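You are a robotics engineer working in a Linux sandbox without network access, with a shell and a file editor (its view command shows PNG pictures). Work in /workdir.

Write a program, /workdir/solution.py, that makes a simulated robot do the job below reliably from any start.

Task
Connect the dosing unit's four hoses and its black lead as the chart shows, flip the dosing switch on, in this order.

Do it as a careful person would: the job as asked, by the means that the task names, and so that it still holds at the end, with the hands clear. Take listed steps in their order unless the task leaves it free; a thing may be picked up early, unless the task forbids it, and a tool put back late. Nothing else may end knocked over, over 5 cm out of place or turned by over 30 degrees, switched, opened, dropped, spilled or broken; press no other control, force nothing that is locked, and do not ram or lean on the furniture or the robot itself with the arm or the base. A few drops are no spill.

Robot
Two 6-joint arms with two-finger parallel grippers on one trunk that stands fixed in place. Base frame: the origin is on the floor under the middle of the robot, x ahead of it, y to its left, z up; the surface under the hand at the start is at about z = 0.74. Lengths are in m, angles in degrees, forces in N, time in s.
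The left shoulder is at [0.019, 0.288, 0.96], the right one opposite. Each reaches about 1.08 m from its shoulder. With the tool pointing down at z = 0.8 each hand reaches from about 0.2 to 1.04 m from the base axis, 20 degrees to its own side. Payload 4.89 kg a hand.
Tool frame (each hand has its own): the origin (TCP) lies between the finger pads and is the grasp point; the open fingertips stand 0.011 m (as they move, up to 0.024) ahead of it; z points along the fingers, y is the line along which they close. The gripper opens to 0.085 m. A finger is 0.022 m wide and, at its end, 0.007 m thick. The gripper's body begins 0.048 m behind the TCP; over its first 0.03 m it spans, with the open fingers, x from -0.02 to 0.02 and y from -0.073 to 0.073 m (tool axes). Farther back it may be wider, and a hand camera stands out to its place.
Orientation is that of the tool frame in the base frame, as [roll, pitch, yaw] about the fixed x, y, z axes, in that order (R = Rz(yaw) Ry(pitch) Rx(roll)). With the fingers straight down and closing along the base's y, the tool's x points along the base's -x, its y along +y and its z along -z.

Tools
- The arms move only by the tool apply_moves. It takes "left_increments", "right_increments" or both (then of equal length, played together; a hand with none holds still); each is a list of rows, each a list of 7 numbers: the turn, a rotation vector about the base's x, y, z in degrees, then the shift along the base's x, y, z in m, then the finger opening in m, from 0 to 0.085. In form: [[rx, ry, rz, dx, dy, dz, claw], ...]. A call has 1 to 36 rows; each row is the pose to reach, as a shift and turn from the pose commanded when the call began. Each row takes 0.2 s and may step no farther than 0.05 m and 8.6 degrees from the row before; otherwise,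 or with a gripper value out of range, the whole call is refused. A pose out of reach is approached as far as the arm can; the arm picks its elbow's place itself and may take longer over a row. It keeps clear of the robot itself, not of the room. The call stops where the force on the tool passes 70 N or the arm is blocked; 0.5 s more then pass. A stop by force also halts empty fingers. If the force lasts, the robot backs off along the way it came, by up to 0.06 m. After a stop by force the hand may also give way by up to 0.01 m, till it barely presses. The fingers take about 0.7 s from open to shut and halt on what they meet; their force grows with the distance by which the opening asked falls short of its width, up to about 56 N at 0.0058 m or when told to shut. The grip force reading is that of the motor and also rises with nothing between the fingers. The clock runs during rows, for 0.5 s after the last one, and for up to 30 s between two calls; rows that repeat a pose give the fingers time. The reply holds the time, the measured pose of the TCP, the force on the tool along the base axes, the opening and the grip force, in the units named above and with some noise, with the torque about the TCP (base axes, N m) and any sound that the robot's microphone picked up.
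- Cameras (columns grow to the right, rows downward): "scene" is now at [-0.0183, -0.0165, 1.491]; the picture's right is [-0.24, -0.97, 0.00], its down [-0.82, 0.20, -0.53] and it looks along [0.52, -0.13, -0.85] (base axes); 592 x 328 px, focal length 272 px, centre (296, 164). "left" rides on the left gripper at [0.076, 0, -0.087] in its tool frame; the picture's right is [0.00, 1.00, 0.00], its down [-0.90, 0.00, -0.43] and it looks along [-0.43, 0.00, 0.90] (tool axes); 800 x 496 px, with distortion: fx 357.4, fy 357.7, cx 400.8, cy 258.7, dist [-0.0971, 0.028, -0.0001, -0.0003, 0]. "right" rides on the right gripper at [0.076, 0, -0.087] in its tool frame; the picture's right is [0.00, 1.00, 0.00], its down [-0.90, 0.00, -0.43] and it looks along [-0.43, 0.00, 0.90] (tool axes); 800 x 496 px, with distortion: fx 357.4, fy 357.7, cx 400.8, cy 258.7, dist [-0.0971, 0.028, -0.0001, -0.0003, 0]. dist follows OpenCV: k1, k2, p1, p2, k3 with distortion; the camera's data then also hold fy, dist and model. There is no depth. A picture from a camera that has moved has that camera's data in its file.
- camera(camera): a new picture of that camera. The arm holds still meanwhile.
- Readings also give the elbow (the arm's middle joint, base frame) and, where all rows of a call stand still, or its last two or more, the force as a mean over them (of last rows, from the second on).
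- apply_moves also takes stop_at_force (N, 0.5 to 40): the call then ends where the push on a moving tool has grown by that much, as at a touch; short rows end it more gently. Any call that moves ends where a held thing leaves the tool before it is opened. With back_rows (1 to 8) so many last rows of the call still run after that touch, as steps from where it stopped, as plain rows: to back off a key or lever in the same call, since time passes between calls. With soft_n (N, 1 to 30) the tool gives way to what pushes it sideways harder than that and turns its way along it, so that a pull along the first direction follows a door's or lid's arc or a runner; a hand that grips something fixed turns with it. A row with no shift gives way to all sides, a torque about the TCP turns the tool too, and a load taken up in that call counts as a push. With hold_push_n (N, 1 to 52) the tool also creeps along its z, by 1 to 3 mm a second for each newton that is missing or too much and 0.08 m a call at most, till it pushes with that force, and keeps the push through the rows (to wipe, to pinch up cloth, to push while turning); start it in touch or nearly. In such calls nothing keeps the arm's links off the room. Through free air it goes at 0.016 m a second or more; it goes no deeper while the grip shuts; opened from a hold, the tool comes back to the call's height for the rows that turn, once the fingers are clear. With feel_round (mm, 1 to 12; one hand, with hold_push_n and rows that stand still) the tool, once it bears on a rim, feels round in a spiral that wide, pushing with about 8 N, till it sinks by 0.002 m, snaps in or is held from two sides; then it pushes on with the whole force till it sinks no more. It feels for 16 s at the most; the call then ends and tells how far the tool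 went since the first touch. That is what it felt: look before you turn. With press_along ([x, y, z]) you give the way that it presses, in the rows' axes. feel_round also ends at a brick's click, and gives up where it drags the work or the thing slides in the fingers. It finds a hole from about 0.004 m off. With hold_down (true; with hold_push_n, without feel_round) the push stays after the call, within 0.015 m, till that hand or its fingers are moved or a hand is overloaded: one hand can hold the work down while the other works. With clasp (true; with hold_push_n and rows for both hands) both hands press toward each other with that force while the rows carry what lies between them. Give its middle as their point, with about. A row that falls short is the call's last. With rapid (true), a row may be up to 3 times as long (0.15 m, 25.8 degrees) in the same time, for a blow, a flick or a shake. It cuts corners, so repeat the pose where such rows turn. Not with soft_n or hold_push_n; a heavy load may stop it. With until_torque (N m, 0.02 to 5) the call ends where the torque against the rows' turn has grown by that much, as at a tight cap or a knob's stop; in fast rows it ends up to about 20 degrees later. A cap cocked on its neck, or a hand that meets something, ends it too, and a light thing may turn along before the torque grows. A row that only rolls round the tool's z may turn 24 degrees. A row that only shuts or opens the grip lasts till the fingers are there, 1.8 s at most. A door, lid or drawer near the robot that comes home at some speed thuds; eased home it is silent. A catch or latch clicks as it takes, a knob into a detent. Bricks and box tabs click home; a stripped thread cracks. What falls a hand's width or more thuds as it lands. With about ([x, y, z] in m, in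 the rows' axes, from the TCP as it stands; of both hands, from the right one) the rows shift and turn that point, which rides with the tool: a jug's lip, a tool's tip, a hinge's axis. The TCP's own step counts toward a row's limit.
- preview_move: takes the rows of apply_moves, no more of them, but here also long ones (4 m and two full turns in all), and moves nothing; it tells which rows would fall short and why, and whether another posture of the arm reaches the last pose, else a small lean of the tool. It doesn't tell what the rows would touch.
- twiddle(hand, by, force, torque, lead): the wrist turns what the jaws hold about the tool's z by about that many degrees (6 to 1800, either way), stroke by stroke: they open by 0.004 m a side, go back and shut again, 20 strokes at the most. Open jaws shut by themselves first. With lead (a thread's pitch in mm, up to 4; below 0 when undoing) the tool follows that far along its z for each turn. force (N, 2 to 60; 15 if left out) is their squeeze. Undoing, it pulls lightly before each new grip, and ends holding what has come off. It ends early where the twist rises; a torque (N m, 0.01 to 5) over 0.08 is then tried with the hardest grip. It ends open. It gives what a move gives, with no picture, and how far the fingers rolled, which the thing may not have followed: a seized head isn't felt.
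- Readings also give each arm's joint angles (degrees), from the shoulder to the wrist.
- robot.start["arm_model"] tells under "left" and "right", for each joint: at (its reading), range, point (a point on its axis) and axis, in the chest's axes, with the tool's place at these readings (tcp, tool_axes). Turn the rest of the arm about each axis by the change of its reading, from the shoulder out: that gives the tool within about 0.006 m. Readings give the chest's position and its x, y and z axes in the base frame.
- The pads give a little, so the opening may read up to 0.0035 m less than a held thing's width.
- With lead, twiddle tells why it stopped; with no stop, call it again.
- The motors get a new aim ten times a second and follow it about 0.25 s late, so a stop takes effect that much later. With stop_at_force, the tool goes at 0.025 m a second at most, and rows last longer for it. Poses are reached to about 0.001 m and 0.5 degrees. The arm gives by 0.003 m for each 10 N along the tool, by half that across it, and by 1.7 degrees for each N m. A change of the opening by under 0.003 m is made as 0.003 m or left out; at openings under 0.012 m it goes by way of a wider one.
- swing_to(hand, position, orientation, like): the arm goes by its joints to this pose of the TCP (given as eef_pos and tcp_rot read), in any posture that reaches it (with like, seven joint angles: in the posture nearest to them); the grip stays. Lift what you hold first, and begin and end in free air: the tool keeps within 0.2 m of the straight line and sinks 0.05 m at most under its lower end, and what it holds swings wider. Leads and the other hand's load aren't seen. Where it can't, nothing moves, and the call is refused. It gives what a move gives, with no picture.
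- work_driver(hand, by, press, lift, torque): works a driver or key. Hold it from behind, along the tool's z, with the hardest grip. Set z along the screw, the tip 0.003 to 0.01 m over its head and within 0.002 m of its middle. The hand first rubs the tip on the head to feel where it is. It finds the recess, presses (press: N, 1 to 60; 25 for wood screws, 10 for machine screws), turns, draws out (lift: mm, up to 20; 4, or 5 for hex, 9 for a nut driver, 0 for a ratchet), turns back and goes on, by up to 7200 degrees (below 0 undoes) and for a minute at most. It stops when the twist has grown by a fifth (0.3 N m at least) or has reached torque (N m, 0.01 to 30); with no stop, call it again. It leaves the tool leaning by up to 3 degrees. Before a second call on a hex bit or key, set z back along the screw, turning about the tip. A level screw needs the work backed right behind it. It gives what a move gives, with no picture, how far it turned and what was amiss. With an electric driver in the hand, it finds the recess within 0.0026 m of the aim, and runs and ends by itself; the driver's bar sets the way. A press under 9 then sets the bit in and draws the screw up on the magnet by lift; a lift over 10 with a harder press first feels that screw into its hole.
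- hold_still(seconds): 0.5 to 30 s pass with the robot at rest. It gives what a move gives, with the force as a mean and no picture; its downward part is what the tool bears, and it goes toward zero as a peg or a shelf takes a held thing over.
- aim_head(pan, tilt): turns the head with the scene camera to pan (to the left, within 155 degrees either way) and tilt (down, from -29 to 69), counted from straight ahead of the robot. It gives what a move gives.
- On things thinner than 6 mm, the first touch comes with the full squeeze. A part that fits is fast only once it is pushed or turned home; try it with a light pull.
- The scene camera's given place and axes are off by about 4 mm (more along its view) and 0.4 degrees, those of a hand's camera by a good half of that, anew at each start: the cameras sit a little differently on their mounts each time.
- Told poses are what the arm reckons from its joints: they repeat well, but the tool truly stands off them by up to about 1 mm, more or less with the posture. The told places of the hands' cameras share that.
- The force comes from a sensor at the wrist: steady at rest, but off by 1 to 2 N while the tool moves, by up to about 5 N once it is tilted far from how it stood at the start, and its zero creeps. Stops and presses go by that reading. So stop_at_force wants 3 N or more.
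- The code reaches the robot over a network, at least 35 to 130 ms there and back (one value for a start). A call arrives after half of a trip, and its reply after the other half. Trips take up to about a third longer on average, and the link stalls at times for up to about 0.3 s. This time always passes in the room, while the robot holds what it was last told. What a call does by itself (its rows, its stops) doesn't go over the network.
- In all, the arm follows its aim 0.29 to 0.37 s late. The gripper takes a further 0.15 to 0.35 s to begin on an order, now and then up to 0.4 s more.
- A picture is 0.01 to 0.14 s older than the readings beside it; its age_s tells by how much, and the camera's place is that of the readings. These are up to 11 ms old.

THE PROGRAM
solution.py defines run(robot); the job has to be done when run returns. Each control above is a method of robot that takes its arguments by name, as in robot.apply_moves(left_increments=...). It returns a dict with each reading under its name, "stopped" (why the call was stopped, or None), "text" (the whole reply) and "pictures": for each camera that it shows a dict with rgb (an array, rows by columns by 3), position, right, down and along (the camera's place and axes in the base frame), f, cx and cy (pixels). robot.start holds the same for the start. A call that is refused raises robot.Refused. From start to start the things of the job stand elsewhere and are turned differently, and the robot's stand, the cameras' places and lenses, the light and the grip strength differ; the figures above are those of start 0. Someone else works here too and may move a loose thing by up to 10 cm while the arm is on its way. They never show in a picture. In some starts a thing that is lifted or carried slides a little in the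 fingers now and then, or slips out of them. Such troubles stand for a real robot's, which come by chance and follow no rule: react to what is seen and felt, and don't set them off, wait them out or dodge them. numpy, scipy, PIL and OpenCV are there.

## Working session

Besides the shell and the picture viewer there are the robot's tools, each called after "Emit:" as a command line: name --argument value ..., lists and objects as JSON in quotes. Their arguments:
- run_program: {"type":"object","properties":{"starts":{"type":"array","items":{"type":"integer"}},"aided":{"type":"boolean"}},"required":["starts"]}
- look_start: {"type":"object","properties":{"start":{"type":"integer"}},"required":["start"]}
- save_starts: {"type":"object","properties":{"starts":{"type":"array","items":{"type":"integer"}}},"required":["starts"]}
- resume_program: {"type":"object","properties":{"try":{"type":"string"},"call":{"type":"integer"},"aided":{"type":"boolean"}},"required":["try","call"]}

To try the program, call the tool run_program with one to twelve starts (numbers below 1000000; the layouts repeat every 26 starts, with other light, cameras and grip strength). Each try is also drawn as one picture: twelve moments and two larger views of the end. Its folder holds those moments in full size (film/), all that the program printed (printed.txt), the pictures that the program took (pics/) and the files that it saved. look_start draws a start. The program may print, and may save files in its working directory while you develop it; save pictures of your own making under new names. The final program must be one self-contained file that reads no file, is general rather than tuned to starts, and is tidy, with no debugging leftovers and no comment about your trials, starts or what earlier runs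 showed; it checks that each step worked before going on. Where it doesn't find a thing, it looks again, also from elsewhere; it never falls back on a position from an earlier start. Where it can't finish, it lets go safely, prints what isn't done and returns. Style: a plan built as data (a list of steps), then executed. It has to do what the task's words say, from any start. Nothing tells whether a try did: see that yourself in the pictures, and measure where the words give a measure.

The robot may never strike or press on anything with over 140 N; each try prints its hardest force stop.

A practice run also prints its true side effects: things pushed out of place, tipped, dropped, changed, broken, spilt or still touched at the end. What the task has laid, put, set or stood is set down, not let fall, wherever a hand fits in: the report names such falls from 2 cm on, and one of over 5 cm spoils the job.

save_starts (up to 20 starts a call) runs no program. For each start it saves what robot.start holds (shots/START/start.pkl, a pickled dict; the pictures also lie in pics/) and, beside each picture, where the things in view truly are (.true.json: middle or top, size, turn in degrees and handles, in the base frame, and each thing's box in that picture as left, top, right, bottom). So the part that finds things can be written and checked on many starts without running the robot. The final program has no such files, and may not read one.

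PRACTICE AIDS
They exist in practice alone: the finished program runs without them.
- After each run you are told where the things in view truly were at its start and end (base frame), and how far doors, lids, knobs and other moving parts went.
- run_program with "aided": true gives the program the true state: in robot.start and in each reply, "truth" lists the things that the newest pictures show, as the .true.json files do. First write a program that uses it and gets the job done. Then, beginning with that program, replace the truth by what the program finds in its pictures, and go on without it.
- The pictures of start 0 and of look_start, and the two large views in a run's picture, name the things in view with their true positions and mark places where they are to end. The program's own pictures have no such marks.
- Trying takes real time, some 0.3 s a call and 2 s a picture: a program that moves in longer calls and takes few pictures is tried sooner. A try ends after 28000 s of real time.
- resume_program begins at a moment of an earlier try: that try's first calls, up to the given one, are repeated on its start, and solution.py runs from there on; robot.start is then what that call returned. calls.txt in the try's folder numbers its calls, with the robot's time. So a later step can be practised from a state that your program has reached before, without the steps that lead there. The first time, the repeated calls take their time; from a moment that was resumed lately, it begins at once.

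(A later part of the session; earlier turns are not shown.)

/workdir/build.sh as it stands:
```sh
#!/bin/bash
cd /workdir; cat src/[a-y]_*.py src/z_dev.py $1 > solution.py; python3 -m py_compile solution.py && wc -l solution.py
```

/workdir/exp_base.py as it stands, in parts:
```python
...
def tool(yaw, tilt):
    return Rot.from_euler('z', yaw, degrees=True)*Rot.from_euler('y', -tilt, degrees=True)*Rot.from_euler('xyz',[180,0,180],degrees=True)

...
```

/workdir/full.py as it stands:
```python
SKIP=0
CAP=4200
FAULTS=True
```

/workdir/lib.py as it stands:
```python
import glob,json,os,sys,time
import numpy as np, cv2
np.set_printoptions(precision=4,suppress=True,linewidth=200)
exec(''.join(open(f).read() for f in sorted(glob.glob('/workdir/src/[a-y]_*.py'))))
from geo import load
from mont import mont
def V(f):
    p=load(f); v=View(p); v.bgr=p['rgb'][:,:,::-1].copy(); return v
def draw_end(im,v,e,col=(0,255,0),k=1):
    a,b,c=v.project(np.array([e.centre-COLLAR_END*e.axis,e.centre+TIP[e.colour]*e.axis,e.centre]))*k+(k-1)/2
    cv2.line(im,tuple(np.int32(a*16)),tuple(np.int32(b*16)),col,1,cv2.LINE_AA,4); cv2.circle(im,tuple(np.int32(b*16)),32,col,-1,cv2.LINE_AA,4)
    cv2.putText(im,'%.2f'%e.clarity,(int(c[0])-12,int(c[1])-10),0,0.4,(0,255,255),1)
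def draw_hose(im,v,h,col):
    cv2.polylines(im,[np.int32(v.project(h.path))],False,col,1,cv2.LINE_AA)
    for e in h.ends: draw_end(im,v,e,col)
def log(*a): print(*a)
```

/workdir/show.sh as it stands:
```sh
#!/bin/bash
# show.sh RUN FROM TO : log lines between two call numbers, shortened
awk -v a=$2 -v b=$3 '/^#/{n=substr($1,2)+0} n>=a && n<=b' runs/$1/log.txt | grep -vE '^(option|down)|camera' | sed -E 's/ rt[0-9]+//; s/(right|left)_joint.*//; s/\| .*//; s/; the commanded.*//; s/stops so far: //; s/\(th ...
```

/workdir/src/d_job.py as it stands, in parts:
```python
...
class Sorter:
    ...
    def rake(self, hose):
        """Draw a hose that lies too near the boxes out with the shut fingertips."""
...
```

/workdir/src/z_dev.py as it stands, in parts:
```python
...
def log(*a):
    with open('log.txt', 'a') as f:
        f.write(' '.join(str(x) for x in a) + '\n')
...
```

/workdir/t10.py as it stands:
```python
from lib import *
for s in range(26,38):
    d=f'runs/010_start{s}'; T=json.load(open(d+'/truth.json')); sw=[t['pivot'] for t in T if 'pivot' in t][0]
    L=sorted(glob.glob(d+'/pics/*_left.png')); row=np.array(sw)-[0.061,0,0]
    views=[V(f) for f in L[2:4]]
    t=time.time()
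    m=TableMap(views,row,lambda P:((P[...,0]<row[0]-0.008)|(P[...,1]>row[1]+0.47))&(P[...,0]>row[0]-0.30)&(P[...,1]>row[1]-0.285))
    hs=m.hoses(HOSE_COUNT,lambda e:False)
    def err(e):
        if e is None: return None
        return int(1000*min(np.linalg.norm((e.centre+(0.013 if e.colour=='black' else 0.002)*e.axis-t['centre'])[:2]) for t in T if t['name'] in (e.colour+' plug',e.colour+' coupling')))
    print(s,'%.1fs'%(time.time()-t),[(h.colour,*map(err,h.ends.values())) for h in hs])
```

```bash
cd /workdir && python3 t10.py 2>&1 | cut -c1-200; sed -i "s/^FAULTS=.*/FAULTS='left'/" full.py && ./build.sh full.py
```

```text
26 3.9s [('red', 1, 4), ('red', 3, 5), ('blue', 1, 3), ('blue', 2, 2), ('black', 1, 5)]
27 4.4s [('red', 1, 1), ('red', 2, 2), ('blue', 2, 1), ('blue', 2, 2), ('black', 2, 5)]
28 4.1s [('red', 2, 5), ('red', 2, 5), ('blue', 2, 5), ('blue', 2, 4), ('black', 3, 5)]
29 3.8s [('red', 3, 2), ('red', 3, 1), ('blue', 2, 3), ('blue', 5, 1), ('black', 1, 2)]
30 4.4s [('red', 2, 3), ('red', 2, 3), ('blue', 2, 2), ('blue', 4, 1), ('black', 2, 2)]
31 4.6s [('red', 5, 1), ('red', 6, 0), ('blue', 6, 0), ('blue', 3, 1), ('black', 9, 0)]
32 4.4s [('red', 3, 3), ('red', 1, 0), ('blue', 2, 1), ('blue', 2, 2), ('black', 2, 3)]
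33 3.7s [('red', 5, 3), ('red', 3, 4), ('blue', 3, 3), ('blue', 4, 3), ('black', 4, 5)]
34 4.2s [('red', 3, 5), ('red', 2, 4), ('blue', 3, 5), ('blue', 4, 3), ('black', 1, 1)]
35 4.0s [('red', 4, 1), ('red', 3, 3), ('blue', 4, 1), ('blue', 3, 3), ('black', 5, 2)]
36 4.4s [('red', 1, 1), ('red', 2, 2), ('blue', 2, 1), ('blue', 1, 2), ('black', 3, 3)]
37 4.6s [('red', 0, 6), ('red', 1, 4), ('blue', 2, 1), ('blue', 0, 4), ('black', 2, 3)]
1478 solution.py
```

Emit:
run_program --starts '[56,57,68,69,70,71,72,73]'

```text
start 56: the program ran to its end; ended at 1360 s after 730 calls; force stops 0; side effects: none; picture: runs/029_start56/film.png
truly, at the start (base frame, m): red hose middle [0.451, 0.14, 0.744]; red coupling middle [0.458, 0.371, 0.748], turned -7.0 degrees; red coupling middle [0.46, -0.093, 0.748], turned -179.0 degrees; blue hose middle [0.438, 0.039, 0.746]; blue coupling middle [0.491, 0.261, 0.749], turned -48.0 degrees; blue coupling middle [0.474, -0.183, 0.748], turned -154.0 degrees; red hose middle [0.288, 0.066, 0.746]; red coupling middle [0.321, 0.298, 0.749], turned 174.0 degrees; red coupling middle [0.255, -0.165, 0.749], turned -12.0 degrees; blue hose middle [0.416, -0.121, 0.744]; blue coupling middle [0.412, 0.113, 0.748], turned 2.0 degrees; blue coupling middle [0.424, -0.354, 0.748], turned -177.0 degrees; black lead middle [0.285, -0.052, 0.744]; black plug middle [0.238, 0.184, 0.748], turned -173.0 degrees; black plug middle [0.331, -0.289, 0.748], turned 6.0 degrees; dosing switch middle [0.566, -0.114, 0.857], turned to 0.0 degrees (shut 0.0, open 90.0)
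truly, at the end (base frame, m): red hose middle [0.378, 0.199, 0.764]; red coupling middle [0.494, 0.295, 0.785], turned -86.0 degrees; red coupling middle [0.493, 0.095, 0.785], turned -103.0 degrees; blue hose middle [0.38, 0.091, 0.766]; blue coupling middle [0.494, 0.195, 0.785], turned -86.0 degrees; blue coupling middle [0.493, -0.01, 0.785], turned -93.0 degrees; red hose middle [0.385, -0.079, 0.764]; red coupling middle [0.493, -0.205, 0.785], turned 90.0 degrees; red coupling middle [0.493, 0.047, 0.785], turned 90.0 degrees; blue hose middle [0.379, -0.156, 0.764]; blue coupling middle [0.494, -0.26, 0.785], turned -94.0 degrees; blue coupling middle [0.493, -0.058, 0.784], turned 96.0 degrees; black lead middle [0.377, -0.216, 0.769]; black plug middle [0.501, -0.315, 0.785], turned 90.0 degrees; black plug middle [0.501, -0.114, 0.785], turned 90.0 degrees; dosing switch middle [0.565, -0.113, 0.857], turned to 90.0 degrees (shut 0.0, open 90.0)
truly, parts that move: dosing switch turns from 0 (shut) to 90 (open) degrees: 0 at the start, 0 to 90 on the way, 90 at the end
The hoses and the lead are connected and the dosing switch is on.

start 57: the program ran to its end; ended at 1521 s after 837 calls; force stops 0; side effects: none; picture: runs/029_start57/film.png
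truly, at the start (base frame, m): red hose middle [0.519, 0.093, 0.744]; red coupling middle [0.521, 0.327, 0.748], turned 0.0 degrees; red coupling middle [0.517, -0.14, 0.748], turned 179.0 degrees; blue hose middle [0.414, 0.126, 0.744]; blue coupling middle [0.412, 0.359, 0.748], turned 1.0 degrees; blue coupling middle [0.415, -0.108, 0.748], turned 10.0 degrees; red hose middle [0.362, -0.034, 0.744]; red coupling middle [0.362, 0.2, 0.748], turned 1.0 degrees; red coupling middle [0.363, -0.267, 0.748], turned 180.0 degrees; blue hose middle [0.476, 0.0, 0.744]; blue coupling middle [0.443, 0.231, 0.748], turned 8.0 degrees; blue coupling middle [0.51, -0.231, 0.748], turned -172.0 degrees; black lead middle [0.318, -0.03, 0.744]; black plug middle [0.315, 0.212, 0.748], turned -179.0 degrees; black plug middle [0.321, -0.271, 0.748], turned 1.0 degrees; dosing switch middle [0.616, -0.064, 0.857], turned to 0.0 degrees (shut 0.0, open 90.0)
truly, at the end (base frame, m): red hose middle [0.429, 0.24, 0.769]; red coupling middle [0.544, 0.346, 0.785], turned 128.0 degrees; red coupling middle [0.543, 0.145, 0.785], turned 86.0 degrees; blue hose middle [0.428, -0.109, 0.763]; blue coupling middle [0.543, -0.21, 0.784], turned 80.0 degrees; blue coupling middle [0.543, -0.008, 0.785], turned -91.0 degrees; red hose middle [0.437, -0.031, 0.762]; red coupling middle [0.542, -0.155, 0.785], turned 30.0 degrees; red coupling middle [0.543, 0.097, 0.785], turned 132.0 degrees; blue hose middle [0.43, 0.146, 0.763]; blue coupling middle [0.543, 0.245, 0.785], turned 83.0 degrees; blue coupling middle [0.543, 0.04, 0.785], turned 92.0 degrees; black lead middle [0.427, -0.166, 0.769]; black plug middle [0.55, -0.064, 0.785], turned 90.0 degrees; black plug middle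 [0.55, -0.265, 0.785], turned 90.0 degrees; dosing switch middle [0.615, -0.063, 0.857], turned to 90.0 degrees (shut 0.0, open 90.0)
truly, parts that move: dosing switch turns from 0 (shut) to 90 (open) degrees: 0 at the start, 0 to 90 on the way, 90 at the end
The hoses and the lead are connected and the dosing switch is on.

start 68: the program ran to its end; ended at 1547 s after 781 calls; force stops 0; side effects: none; picture: runs/029_start68/film.png
truly, at the start (base frame, m): red hose middle [0.448, -0.055, 0.744]; red coupling middle [0.423, 0.177, 0.748], turned 6.0 degrees; red coupling middle [0.473, -0.287, 0.748], turned -174.0 degrees; blue hose middle [0.373, -0.008, 0.744]; blue coupling middle [0.373, 0.225, 0.748], turned -1.0 degrees; blue coupling middle [0.376, -0.242, 0.748], turned 24.0 degrees; red hose middle [0.333, -0.099, 0.744]; red coupling middle [0.316, 0.134, 0.748], turned 4.0 degrees; red coupling middle [0.35, -0.332, 0.748], turned -176.0 degrees; blue hose middle [0.403, -0.08, 0.744]; blue coupling middle [0.383, 0.153, 0.748], turned 6.0 degrees; blue coupling middle [0.422, -0.313, 0.748], turned -176.0 degrees; black lead middle [0.283, -0.127, 0.744]; black plug middle [0.276, 0.115, 0.748], turned -179.0 degrees; black plug middle [0.288, -0.368, 0.748], turned 2.0 degrees; dosing switch middle [0.566, -0.164, 0.857], turned to 0.0 degrees (shut 0.0, open 90.0)
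truly, at the end (base frame, m): red hose middle [0.379, 0.15, 0.765]; red coupling middle [0.494, 0.245, 0.785], turned -89.0 degrees; red coupling middle [0.493, 0.045, 0.785], turned -90.0 degrees; blue hose middle [0.377, -0.211, 0.764]; blue coupling middle [0.493, -0.31, 0.785], turned 86.0 degrees; blue coupling middle [0.493, -0.108, 0.785], turned 93.0 degrees; red hose middle [0.386, -0.133, 0.763]; red coupling middle [0.492, -0.255, 0.784], turned 73.0 degrees; red coupling middle [0.493, -0.003, 0.784], turned 93.0 degrees; blue hose middle [0.38, 0.044, 0.763]; blue coupling middle [0.494, 0.144, 0.784], turned -86.0 degrees; blue coupling middle [0.493, -0.06, 0.785], turned 94.0 degrees; black lead middle [0.377, -0.265, 0.764]; black plug middle [0.5, -0.365, 0.785], turned -87.0 degrees; black plug middle [0.501, -0.164, 0.785], turned -90.0 degrees; dosing switch middle [0.565, -0.163, 0.857], turned to 90.0 degrees (shut 0.0, open 90.0)
truly, parts that move: dosing switch turns from 0 (shut) to 90 (open) degrees: 0 at the start, 0 to 90 on the way, 90 at the end
The hoses and the lead are connected and the dosing switch is on.

start 69: the program ran to its end; ended at 1305 s after 703 calls; force stops 0; side effects: none; picture: runs/029_start69/film.png
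truly, at the start (base frame, m): red hose middle [0.585, 0.045, 0.744]; red coupling middle [0.578, 0.278, 0.748], turned 2.0 degrees; red coupling middle [0.591, -0.189, 0.748], turned -179.0 degrees; blue hose middle [0.513, 0.085, 0.744]; blue coupling middle [0.5, 0.318, 0.748], turned 4.0 degrees; blue coupling middle [0.525, -0.148, 0.748], turned 10.0 degrees; red hose middle [0.402, 0.089, 0.746]; red coupling middle [0.412, 0.322, 0.748], turned -2.0 degrees; red coupling middle [0.401, -0.145, 0.748], turned -179.0 degrees; blue hose middle [0.502, -0.041, 0.744]; blue coupling middle [0.488, 0.192, 0.748], turned 4.0 degrees; blue coupling middle [0.516, -0.274, 0.748], turned -177.0 degrees; black lead middle [0.421, -0.048, 0.744]; black plug middle [0.385, 0.191, 0.748], turned -171.0 degrees; black plug middle [0.456, -0.287, 0.748], turned 9.0 degrees; dosing switch middle [0.666, -0.114, 0.857], turned to 0.0 degrees (shut 0.0, open 90.0)
truly, at the end (base frame, m): red hose middle [0.479, 0.201, 0.764]; red coupling middle [0.594, 0.296, 0.784], turned -73.0 degrees; red coupling middle [0.593, 0.095, 0.785], turned -89.0 degrees; blue hose middle [0.481, 0.092, 0.763]; blue coupling middle [0.594, 0.195, 0.785], turned 60.0 degrees; blue coupling middle [0.593, -0.01, 0.784], turned -97.0 degrees; red hose middle [0.487, -0.082, 0.762]; red coupling middle [0.593, -0.205, 0.784], turned -77.0 degrees; red coupling middle [0.593, 0.047, 0.784], turned 102.0 degrees; blue hose middle [0.478, -0.154, 0.763]; blue coupling middle [0.592, -0.26, 0.784], turned 73.0 degrees; blue coupling middle [0.593, -0.058, 0.785], turned 121.0 degrees; black lead middle [0.477, -0.215, 0.764]; black plug middle [0.601, -0.315, 0.785], turned 91.0 degrees; black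 plug middle [0.6, -0.114, 0.785], turned -94.0 degrees; dosing switch middle [0.665, -0.113, 0.857], turned to 90.0 degrees (shut 0.0, open 90.0)
truly, parts that move: dosing switch turns from 0 (shut) to 90 (open) degrees: 0 at the start, 0 to 90 on the way, 90 at the end
The hoses and the lead are connected and the dosing switch is on.

start 70: the program ran to its end; ended at 1293 s after 698 calls; force stops 0; side effects: none; picture: runs/029_start70/film.png
truly, at the start (base frame, m): red hose middle [0.582, 0.078, 0.744]; red coupling middle [0.578, 0.311, 0.748], turned 1.0 degrees; red coupling middle [0.586, -0.156, 0.748], turned -180.0 degrees; blue hose middle [0.432, 0.168, 0.744]; blue coupling middle [0.429, 0.401, 0.748], turned 1.0 degrees; blue coupling middle [0.433, -0.066, 0.748], turned 8.0 degrees; red hose middle [0.413, 0.048, 0.744]; red coupling middle [0.418, 0.282, 0.748], turned -1.0 degrees; red coupling middle [0.41, -0.185, 0.748], turned 178.0 degrees; blue hose middle [0.544, -0.075, 0.745]; blue coupling middle [0.591, 0.154, 0.749], turned -23.0 degrees; blue coupling middle [0.497, -0.304, 0.748], turned 169.0 degrees; black lead middle [0.361, 0.046, 0.744]; black plug middle [0.361, 0.288, 0.748], turned 180.0 degrees; black plug middle [0.361, -0.195, 0.748], turned 0.0 degrees; dosing switch middle [0.666, -0.064, 0.857], turned to 0.0 degrees (shut 0.0, open 90.0)
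truly, at the end (base frame, m): red hose middle [0.479, 0.249, 0.766]; red coupling middle [0.594, 0.345, 0.784], turned -83.0 degrees; red coupling middle [0.593, 0.145, 0.785], turned -94.0 degrees; blue hose middle [0.477, -0.11, 0.764]; blue coupling middle [0.593, -0.21, 0.785], turned 89.0 degrees; blue coupling middle [0.593, -0.008, 0.785], turned 94.0 degrees; red hose middle [0.486, -0.032, 0.764]; red coupling middle [0.593, -0.155, 0.785], turned 85.0 degrees; red coupling middle [0.593, 0.097, 0.785], turned 93.0 degrees; blue hose middle [0.479, 0.139, 0.766]; blue coupling middle [0.594, 0.244, 0.785], turned 111.0 degrees; blue coupling middle [0.593, 0.04, 0.784], turned 82.0 degrees; black lead middle [0.477, -0.165, 0.765]; black plug middle [0.601, -0.265, 0.785], turned 89.0 degrees; black plug middle [0.601, -0.064, 0.785], turned 94.0 degrees; dosing switch middle [0.665, -0.063, 0.857], turned to 89.8 degrees (shut 0.0, open 90.0)
truly, parts that move: dosing switch turns from 0 (shut) to 90 (open) degrees: 0 at the start, 0 to 89.8 on the way, 89.8 at the end
The hoses and the lead are connected and the dosing switch is on.

start 71: the program ran to its end; ended at 1360 s after 711 calls; force stops 0; side effects: none; picture: runs/029_start71/film.png
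truly, at the start (base frame, m): red hose middle [0.51, 0.122, 0.744]; red coupling middle [0.5, 0.356, 0.748], turned 4.0 degrees; red coupling middle [0.519, -0.111, 0.748], turned -178.0 degrees; blue hose middle [0.371, 0.069, 0.744]; blue coupling middle [0.347, 0.302, 0.748], turned 8.0 degrees; blue coupling middle [0.383, -0.164, 0.748], turned 13.0 degrees; red hose middle [0.401, -0.052, 0.744]; red coupling middle [0.382, 0.181, 0.748], turned 6.0 degrees; red coupling middle [0.419, -0.285, 0.748], turned -178.0 degrees; blue hose middle [0.503, -0.077, 0.744]; blue coupling middle [0.515, 0.156, 0.749], turned -21.0 degrees; blue coupling middle [0.49, -0.31, 0.748], turned 176.0 degrees; black lead middle [0.313, -0.071, 0.744]; black plug middle [0.322, 0.17, 0.748], turned 178.0 degrees; black plug middle [0.303, -0.313, 0.748], turned -2.0 degrees; dosing switch middle [0.616, -0.114, 0.857], turned to 0.0 degrees (shut 0.0, open 90.0)
truly, at the end (base frame, m): red hose middle [0.429, 0.2, 0.763]; red coupling middle [0.544, 0.295, 0.785], turned -15.0 degrees; red coupling middle [0.543, 0.095, 0.785], turned -96.0 degrees; blue hose middle [0.428, -0.16, 0.763]; blue coupling middle [0.543, -0.26, 0.785], turned 86.0 degrees; blue coupling middle [0.543, -0.058, 0.785], turned 100.0 degrees; red hose middle [0.437, -0.081, 0.762]; red coupling middle [0.543, -0.205, 0.785], turned 79.0 degrees; red coupling middle [0.543, 0.047, 0.785], turned 108.0 degrees; blue hose middle [0.43, 0.095, 0.762]; blue coupling middle [0.544, 0.192, 0.784], turned -84.0 degrees; blue coupling middle [0.543, -0.01, 0.785], turned -92.0 degrees; black lead middle [0.427, -0.215, 0.764]; black plug middle [0.551, -0.315, 0.785], turned -87.0 degrees; black plug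 middle [0.551, -0.114, 0.785], turned -90.0 degrees; dosing switch middle [0.615, -0.113, 0.857], turned to 89.4 degrees (shut 0.0, open 90.0)
truly, parts that move: dosing switch turns from 0 (shut) to 90 (open) degrees: 0 at the start, 0 to 89.4 on the way, 89.4 at the end
The hoses and the lead are connected and the dosing switch is on.

start 72: the program ran to its end; ended at 2556 s after 1006 calls; force stops 0; side effects: none; picture: runs/029_start72/film.png
truly, at the start (base frame, m): red hose middle [0.451, 0.003, 0.747]; red coupling middle [0.492, 0.23, 0.749], turned -30.0 degrees; red coupling middle [0.457, -0.229, 0.748], turned -172.0 degrees; blue hose middle [0.385, 0.093, 0.744]; blue coupling middle [0.419, 0.324, 0.748], turned -10.0 degrees; blue coupling middle [0.352, -0.138, 0.748], turned -8.0 degrees; red hose middle [0.311, 0.005, 0.744]; red coupling middle [0.31, 0.238, 0.748], turned 1.0 degrees; red coupling middle [0.312, -0.229, 0.748], turned 180.0 degrees; blue hose middle [0.446, 0.027, 0.744]; blue coupling middle [0.475, 0.257, 0.748], turned 178.0 degrees; blue coupling middle [0.38, -0.196, 0.748], turned 156.0 degrees; black lead middle [0.286, -0.098, 0.744]; black plug middle [0.278, 0.144, 0.748], turned -178.0 degrees; black plug middle [0.293, -0.339, 0.748], turned 2.0 degrees; dosing switch middle [0.566, -0.114, 0.857], turned to 0.0 degrees (shut 0.0, open 90.0)
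truly, at the end (base frame, m): red hose middle [0.43, 0.911, 0.747]; red coupling middle [0.462, 0.683, 0.749], turned -170.0 degrees; red coupling middle [0.454, 1.137, 0.749], turned -22.0 degrees; blue hose middle [0.377, -0.16, 0.764]; blue coupling middle [0.493, -0.26, 0.785], turned 89.0 degrees; blue coupling middle [0.492, -0.058, 0.785], turned 114.0 degrees; red hose middle [0.387, -0.082, 0.762]; red coupling middle [0.492, -0.205, 0.785], turned -86.0 degrees; red coupling middle [0.493, 0.047, 0.785], turned 95.0 degrees; blue hose middle [0.38, 0.096, 0.762]; blue coupling middle [0.494, 0.194, 0.784], turned -84.0 degrees; blue coupling middle [0.493, -0.01, 0.785], turned -92.0 degrees; black plug middle [0.326, 0.672, 0.748], turned 2.0 degrees; dosing switch middle [0.566, -0.114, 0.857], turned to 0.0 degrees (shut 0.0, open 90.0); detergent pack middle [0.564, 0.295, 0.822], turned -89.0 degrees; trap lid middle [0.635, -0.585, 0.756], turned 180.0 degrees
truly, parts that move: dosing switch turns from 0 (shut) to 90 (open) degrees: 0 at the start, 0 to 0 on the way, 0 at the end
Stopped, since dev cap. Not done: detergent pack to detergent IN; probe lead from the unit to the injector; see that all ends sit in their sockets; turn the dosing switch on; take the hands clear

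start 73: the program ran to its end; ended at 1393 s after 719 calls; force stops 4, the hardest at 115 N; side effects: none; picture: runs/029_start73/film.png
truly, at the start (base frame, m): red hose middle [0.468, 0.067, 0.744]; red coupling middle [0.452, 0.3, 0.748], turned 4.0 degrees; red coupling middle [0.482, -0.166, 0.748], turned -177.0 degrees; blue hose middle [0.392, 0.174, 0.744]; blue coupling middle [0.443, 0.401, 0.748], turned 171.0 degrees; blue coupling middle [0.311, -0.044, 0.749], turned -1.0 degrees; red hose middle [0.338, -0.007, 0.748]; red coupling middle [0.32, 0.226, 0.749], turned 3.0 degrees; red coupling middle [0.332, -0.239, 0.748], turned 178.0 degrees; blue hose middle [0.368, -0.068, 0.749]; blue coupling middle [0.274, 0.135, 0.757], turned 40.0 degrees; blue coupling middle [0.364, -0.293, 0.749], turned 167.0 degrees; black lead middle [0.278, -0.07, 0.744]; black plug middle [0.281, 0.172, 0.749], turned 172.0 degrees; black plug middle [0.273, -0.312, 0.748], turned -1.0 degrees; dosing switch middle [0.566, -0.114, 0.857], turned to 0.0 degrees (shut 0.0, open 90.0)
truly, at the end (base frame, m): red hose middle [0.378, 0.194, 0.77]; red coupling middle [0.492, 0.298, 0.785], turned 88.0 degrees; red coupling middle [0.493, 0.095, 0.785], turned 88.0 degrees; blue hose middle [0.381, 0.091, 0.762]; blue coupling middle [0.494, 0.195, 0.785], turned -85.0 degrees; blue coupling middle [0.493, -0.01, 0.785], turned -91.0 degrees; red hose middle [0.386, -0.081, 0.762]; red coupling middle [0.493, -0.205, 0.784], turned 82.0 degrees; red coupling middle [0.493, 0.047, 0.785], turned 94.0 degrees; blue hose middle [0.379, -0.154, 0.764]; blue coupling middle [0.493, -0.26, 0.785], turned 88.0 degrees; blue coupling middle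 [0.493, -0.058, 0.785], turned 157.0 degrees; black lead middle [0.378, -0.215, 0.771]; black plug middle [0.501, -0.315, 0.785], turned 90.0 degrees; black plug middle [0.501, -0.114, 0.785], turned 90.0 degrees; dosing switch middle [0.565, -0.113, 0.857], turned to 89.7 degrees (shut 0.0, open 90.0)
truly, parts that move: dosing switch turns from 0 (shut) to 90 (open) degrees: 0 at the start, 0 to 89.7 on the way, 89.7 at the end
The hoses and the lead are connected and the dosing switch is on.
```

```bash
cd /workdir && cat > sum.sh <<'E'
#!/bin/bash
# sum.sh RUN : one line of events for each start
for d in runs/$1_start*; do echo "== ${d##*start}: $(grep -E '^(FAULT|TROUBLE|CONNECTED|DONE|regrip|rake [rb])|left the tool|passed its limit' $d/log.txt | grep -vE '^TROUBLE.*(left the tool|passed its)' | sed -E 's/^#([0-9]+) .*left the tool.*/SLIP#\1/; s/^#([0-9]+) .*passed its limit at ([0-9]+).*/STOP\2#\1/; s/^TROUBLE (the |an end of a )?(.{0,24}).*/T(\2)/; s/CONNECTED.*/OK/; s/^FAULT ([0-9]).*/F\1/; s/^rake.*/rake/' | uniq -c | sed -E 's/^ +1 //; s/^ +//' | tr '\n' ';' | cut -c1-${2:-700})"; done
E
chmod +x sum.sh; ./sum.sh 029 1000; grep -E '^(map|pinch|TROUBLE|FAULT|CONN|find_end|tube)' runs/029_start72/log.txt | tail -42 | sed -E 's/, /,/g' | cut -c1-170
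```

```text
== 56: 2 T(something is in the way );F0;T(left hand has lost its e);OK;regrip 0.0097;F0;T(left hand has lost its e);OK;F0;T(left hand has lost its e);OK;F0;T(left hand has lost its e);OK;F0;T(left hand has lost its e);OK;DONE 730 1359.9 2904 114;
== 57: rake;F0;T(left hand has lost its e);OK;F0;T(left hand has lost its e);OK;SLIP#343;T(left hand did not get wh);F0;T(left hand has lost its e);OK;F0;T(left hand has lost its e);OK;F0;T(left hand has lost its e);regrip 0.0;T(end for unit PROBE does );OK;DONE 837 1521.2 3108 122;
== 68: F0;T(left hand has lost its e);OK;F0;T(left hand has lost its e);2 T(something is in the way );OK;F0;T(left hand has lost its e);OK;F0;T(left hand has lost its e);OK;F0;T(left hand has lost its e);OK;DONE 781 1546.8 3056 132;
== 69: rake;F0;T(left hand has lost its e);OK;F0;T(left hand has lost its e);OK;F0;T(left hand has lost its e);OK;F0;T(left hand has lost its e);OK;F0;T(left hand has lost its e);OK;DONE 703 1305.3 2713 113;
== 70: rake;F0;T(left hand has lost its e);OK;F0;T(left hand has lost its e);OK;F0;T(left hand has lost its e);OK;F0;T(left hand has lost its e);OK;F0;T(left hand has lost its e);OK;DONE 698 1293.0 2674 110;
== 71: rake;F0;T(left hand has lost its e);OK;F0;T(left hand has lost its e);OK;F0;T(left hand has lost its e);OK;F0;T(left hand has lost its e);OK;F0;T(left hand has lost its e);OK;DONE 711 1359.6 2819 116;
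== 72: rake;SLIP#157;T(left hand did not get wh);F0;T(left hand has lost its e);OK;F0;T(left hand has lost its e);OK;SLIP#651;T(left hand did not get wh);F0;T(left hand has lost its e);OK;
== 73: rake;F0;T(left hand has lost its e);OK;F0;T(left hand has lost its e);OK;F0;T(left hand has lost its e);OK;F0;T(left hand has lost its e);STOP106#568;STOP92#570;STOP108#573;STOP115#576;OK;F0;T(left hand has lost its e);OK;DONE 719 1392.9 2868 118;
map 61 [('red',[([0.531,0.695],-73),([0.451,1.137],78)]),('black',[([0.329,0.687],-87),([0.332,1.137],82)])]
pinch red behind 0.000 tilt 0 cost 0.00 [0.5309 0.6947 0.7485]
find_end red [0.5286 0.694  0.7485] [-0.0023 -0.0007  0.    ] -72 0.87
map 62 [('red',[([0.293,0.013],-96),([0.472,0.413],34)]),('black',[([0.331,0.688],-85),([0.332,1.138],81)])]
pinch red behind 0.000 tilt 0 cost 0.00 [0.4722 0.4133 0.7485]
find_end red [0.4711 0.4148 0.7485] [-0.0011  0.0015  0.    ] 34 0.91
map 63 [('red',[([0.539,0.697],-69),([0.45,1.136],78)]),('black',[([0.326,0.68],-88),([0.332,1.138],81)])]
pinch red behind 0.000 tilt 0 cost 0.00 [0.539  0.6972 0.7485]
find_end red [0.5365 0.6969 0.7485] [-0.0025 -0.0003  0.    ] -68 0.87
map 64 [('red',[([0.293,0.025],-97),([0.474,0.422],34)]),('black',[([0.327,0.684],-87),([0.332,1.138],82)])]
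pinch red behind 0.000 tilt 0 cost 0.00 [0.4735 0.4224 0.7485]
find_end red [0.4722 0.4234 0.7485] [-0.0013  0.001   0.    ] 34 0.90
map 65 [('red',[([0.539,0.698],-69),([0.45,1.136],78)]),('black',[([0.326,0.678],-88),([0.332,1.137],81)])]
pinch red behind 0.000 tilt 0 cost 0.00 [0.5389 0.6976 0.7485]
find_end red [0.537  0.6973 0.7485] [-0.0019 -0.0003  0.    ] -68 0.88
map 66 [('red',[([0.294,0.003],-95),([0.468,0.402],35)]),('black',[([0.328,0.687],-87),([0.332,1.138],82)])]
pinch red behind 0.000 tilt 0 cost 0.00 [0.4679 0.402  0.7485]
find_end red [0.4675 0.4066 0.7485] [-0.0004  0.0046  0.    ] 35 0.90
map 67 [('red',[([0.539,0.697],-69),([0.45,1.136],78)]),('black',[([0.328,0.686],-90),([0.332,1.137],82)])]
pinch red behind 0.000 tilt 0 cost 0.00 [0.5386 0.6972 0.7485]
find_end red [0.5362 0.697  0.7485] [-0.0024 -0.0002  0.    ] -68 0.87
map 68 [('red',[([0.293,0.033],-94),([0.474,0.432],33)]),('black',[([0.328,0.686],-91),([0.332,1.138],81)])]
pinch red behind 0.000 tilt 0 cost 0.00 [0.4743 0.4316 0.7485]
find_end red [0.473  0.4332 0.7485] [-0.0013  0.0016  0.    ] 33 0.90
map 69 [('red',[([0.539,0.698],-69),([0.451,1.136],77)]),('black',[([0.326,0.679],-88),([0.332,1.139],81)])]
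pinch red behind 0.000 tilt 0 cost 0.00 [0.5388 0.6976 0.7485]
find_end red [0.5366 0.6972 0.7485] [-0.0022 -0.0003  0.    ] -68 0.87
map 70 [('red',[([0.293,-0.008],-94),([0.472,0.393],34)]),('black',[([0.331,0.687],-85),([0.332,1.137],81)])]
pinch red behind 0.041 tilt 0 cost 0.10 [0.4375 0.3714 0.743 ]
tube [0.4372 0.3718 0.743 ] 0.9494792888824763
map 71 [('red',[([0.458,0.684],-80),([0.452,1.135],69)]),('black',[([0.326,0.679],-88),([0.332,1.138],82)])]
pinch red behind 0.000 tilt 0 cost 0.00 [0.4583 0.6837 0.7485]
find_end red [0.4568 0.6862 0.7485] [-0.0015  0.0025  0.    ] -80 0.87
map 72 [('red',[([0.292,0.033],-94),([0.467,0.436],35)]),('black',[([0.325,0.685],-89),([0.332,1.137],82)])]
pinch red behind 0.000 tilt 0 cost 0.00 [0.4671 0.4365 0.7485]
find_end red [0.4662 0.4378 0.7485] [-0.0009  0.0014  0.    ] 35 0.90
map 73 [('red',[([0.538,0.698],-69),([0.45,1.136],77)]),('black',[([0.324,0.686],-93),([0.332,1.137],82)])]
pinch red behind 0.000 tilt 0 cost 0.00 [0.5379 0.6979 0.7485]
find_end red [0.536  0.6976 0.7485] [-0.0019 -0.0003  0.    ] -68 0.88
map 74 [('red',[([0.293,-0.007],-95),([0.472,0.39],35)]),('black',[([0.329,0.687],-87),([0.332,1.138],81)])]
pinch red behind 0.041 tilt 0 cost 0.10 [0.4405 0.3719 0.743 ]
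tube [0.4398 0.373  0.743 ] 0.933455859310409
```

```bash
cd /workdir && ./show.sh 029_start73 545 582 215 | sed -E 's/ stopped in row.*limit at/ LIMIT/' | grep -vE '^#(54[89]|55[0-8]) '; ./show.sh 029_start57 700 790 250 | grep -E '^(push|held|socket|regrip|TROUBLE)' | head -12
```

```text
#545 t1100.4 r [0.4738,0.0961,0.8041] [-176.8,16.3,-179.0] F[-19.0,-1.2,1.2] w0.0163
#546 t1101.4 r [0.4741,0.0973,0.8039] [-172.9,16.3,-177.8] F[-17.1,-0.5,0.5] w0.0163
#547 t1102.4 r [0.4742,0.0969,0.804] [-174.8,16.3,-178.7] F[-17.7,1.3,1.1] w0.0163
push right red -7.0:-0 -3.7:-0 -0.7:0 2.3:0 3.3:5 4.2:9 7.3:7 8.4:14 8.9:20(-4) 9.3:18(-8) 9.3:19(-4) 9.6:22 [] z -0.9
push right red 9.6:22 10.5:26(7) 13.8:23(14) ['heard: snap'] z -0.8
#559 t1115.2 l [0.4699,0.2958,0.8053] [179.9,16.6,179.6] F[-3.0,0.8,-0.4] w0.0163
#560 t1116.2 l [0.4714,0.2951,0.8052] [179.9,16.2,-179.8] F[-9.4,1.6,0.0] w0.0163
#561 t1117.2 l [0.4729,0.2948,0.805] [179.9,16.0,-179.9] F[-13.7,1.2,0.7] w0.0163
#562 t1118.2 l [0.4759,0.2947,0.8046] [177.1,16.5,178.9] F[-10.7,-0.2,-0.8] w0.0163
#563 t1119.2 l [0.4767,0.293,0.8047] [173.3,16.1,178.3] F[-16.4,0.3,2.2] w0.0163
#564 t1120.2 l [0.4769,0.2937,0.8047] [174.7,16.1,178.2] F[-20.3,1.9,0.8] w0.0163
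#565 t1121.2 l [0.4768,0.2949,0.8044] [178.8,16.8,179.9] F[-16.5,0.0,-0.1] w0.0163
push left red -5.7:-0 -2.6:0 0.9:0 2.8:1 5.1:4 6.5:10 7.9:14 11.1:11(-4) 11.8:17(-8) 12.0:21(-4) 12.1:17 [] z -0.5
#566 t1122.2 l [0.4772,0.2954,0.8048] [179.8,16.1,179.8] F[-25.3,2.4,2.9] w0.0163
#567 t1123.3 l [0.4785,0.2971,0.8051] [-174.7,16.6,-178.4] F[-27.2,0.4,1.3] w0.0163
#568 t1124.4 l [0.4819,0.2986,0.8051] [-170.5,17.8,-176.9] F[-6.4,0.6,-12.0] w0.0163 1,the hardest at 106 N LIMIT 106 N 
#569 t1125.4 l [0.4816,0.3001,0.8059] [-168.5,17.2,-176.8] F[-10.2,0.0,1.8] w0.0163 1,the hardest at 106 N
#570 t1126.7 l [0.4815,0.3006,0.8058] [-165.1,16.9,-175.6] F[-2.8,2.2,-2.7] w0.0163 2,the hardest at 106 N LIMIT 92 N 
#571 t1127.7 l [0.4815,0.3,0.8065] [-165.3,16.7,-175.5] F[-15.7,1.2,0.5] w0.0163 2,the hardest at 106 N
#572 t1128.7 l [0.4815,0.3,0.8066] [-165.3,16.7,-175.5] F[-22.3,0.2,0.6] w0.0163 2,the hardest at 106 N
#573 t1129.8 l [0.4821,0.302,0.8065] [-163.4,17.4,-174.9] F[-12.8,-1.8,-3.1] w0.0163 3,the hardest at 108 N LIMIT 108 N 
#574 t1130.8 l [0.4822,0.3025,0.8076] [-160.7,16.7,-174.1] F[-2.8,-0.9,-10.4] w0.0163 3,the hardest at 108 N
#575 t1131.8 l [0.4826,0.3033,0.8079] [-159.2,16.2,-173.6] F[-27.5,-1.4,8.0] w0.0163 3,the hardest at 108 N
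#576 t1133.0 l [0.4822,0.3052,0.8058] [-153.4,16.3,-172.6] F[-7.2,-1.2,-5.8] w0.0163 heard: snap 4,the hardest at 115 N LIMIT 115 N 
push left red 12.1:17 12.2:26 13.7:28(7) 17.6:7(14) 17.1:11(14) 17.0:3(14) 16.9:16(14) 16.9:23(14) 17.8:13(21) 17.8:3(21) 18.1:28(21) 17.9:8(28) ['heard: snap'] z 3.2
#577 t1134.0 l [0.482,0.3065,0.8065] [-153.3,15.8,-172.4] F[1.1,2.7,-4.1] w0.0163 4,the hardest at 115 N
#578 t1135.6 l [0.4802,0.3055,0.8066] [-152.4,15.6,-172.4] F[-6.7,0.8,-0.5] w0.0301 r [0.4798,0.0905,0.8031] [165.4,16.4,175.7] F[1.4,0.1,0.0] w0.0301 4,the hardest at 115 N
#579 t1137.4 l [0.4635,0.3316,0.8573] [-152.5,14.7,-172.6] F[-0.3,1.5,-0.6] w0.0301 r [0.4619,0.0767,0.8588] [165.4,16.4,175.7] F[0.8,-0.1,-0.3] w0.0301 4,the hardest at 115 N
CONNECTED detergent IN
#580 t1142.2 l [0.4307,-0.122,1.0297] [-179.9,-11.8,179.9] F[0.5,1.2,-0.3] w0.0301 r [0.4001,-0.5004,1.0302] [179.9,0.1,-179.8] F[0.7,0.8,0.3] w0.0301 4,the hardest at 115 N
#582 t1146.2 l [0.444,0.3282,1.0299] [-179.9,-12.3,180.0] F[0.6,0.4,-0.1] w0.0301 r [0.4001,-0.5001,1.0302] [-179.9,0.1,179.8] F[0.6,1.3,1.1] w0.0301 4,the hardest at 115 N
push left black -6.9:-0 -3.3:0 -2.3:6 -2.2:11 0.9:13(-4) 4.7:8(-8) 8.6:8(-8) 10.5:9(-8) 14.1:8(-8) 17.2:7(-8) 20.2:6(-8) 23.5:7(-8) 26.3:8(-8) 30.2:7(-8) 31.8:11(-8) 32.3:19(-4) 32.8:19 [] z 2.8
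push left black 32.8:19 34.8:22 [] z 2.9
regrip 0.0
push left black 9.8:1 [] z -5.0
TROUBLE the end for unit PROBE does not click home ight_joint angles: [54.9,64.5,0.0,54.1,139.6,80.3,-22.9] 
socket right injector PROBE [-0.0008 -0.0009  0.    ] 0.9969455599784851
held right 0.5
socket left unit PROBE [-0.0003  0.0002  0.    ] 0.9999138712882996
held left -1.0
```

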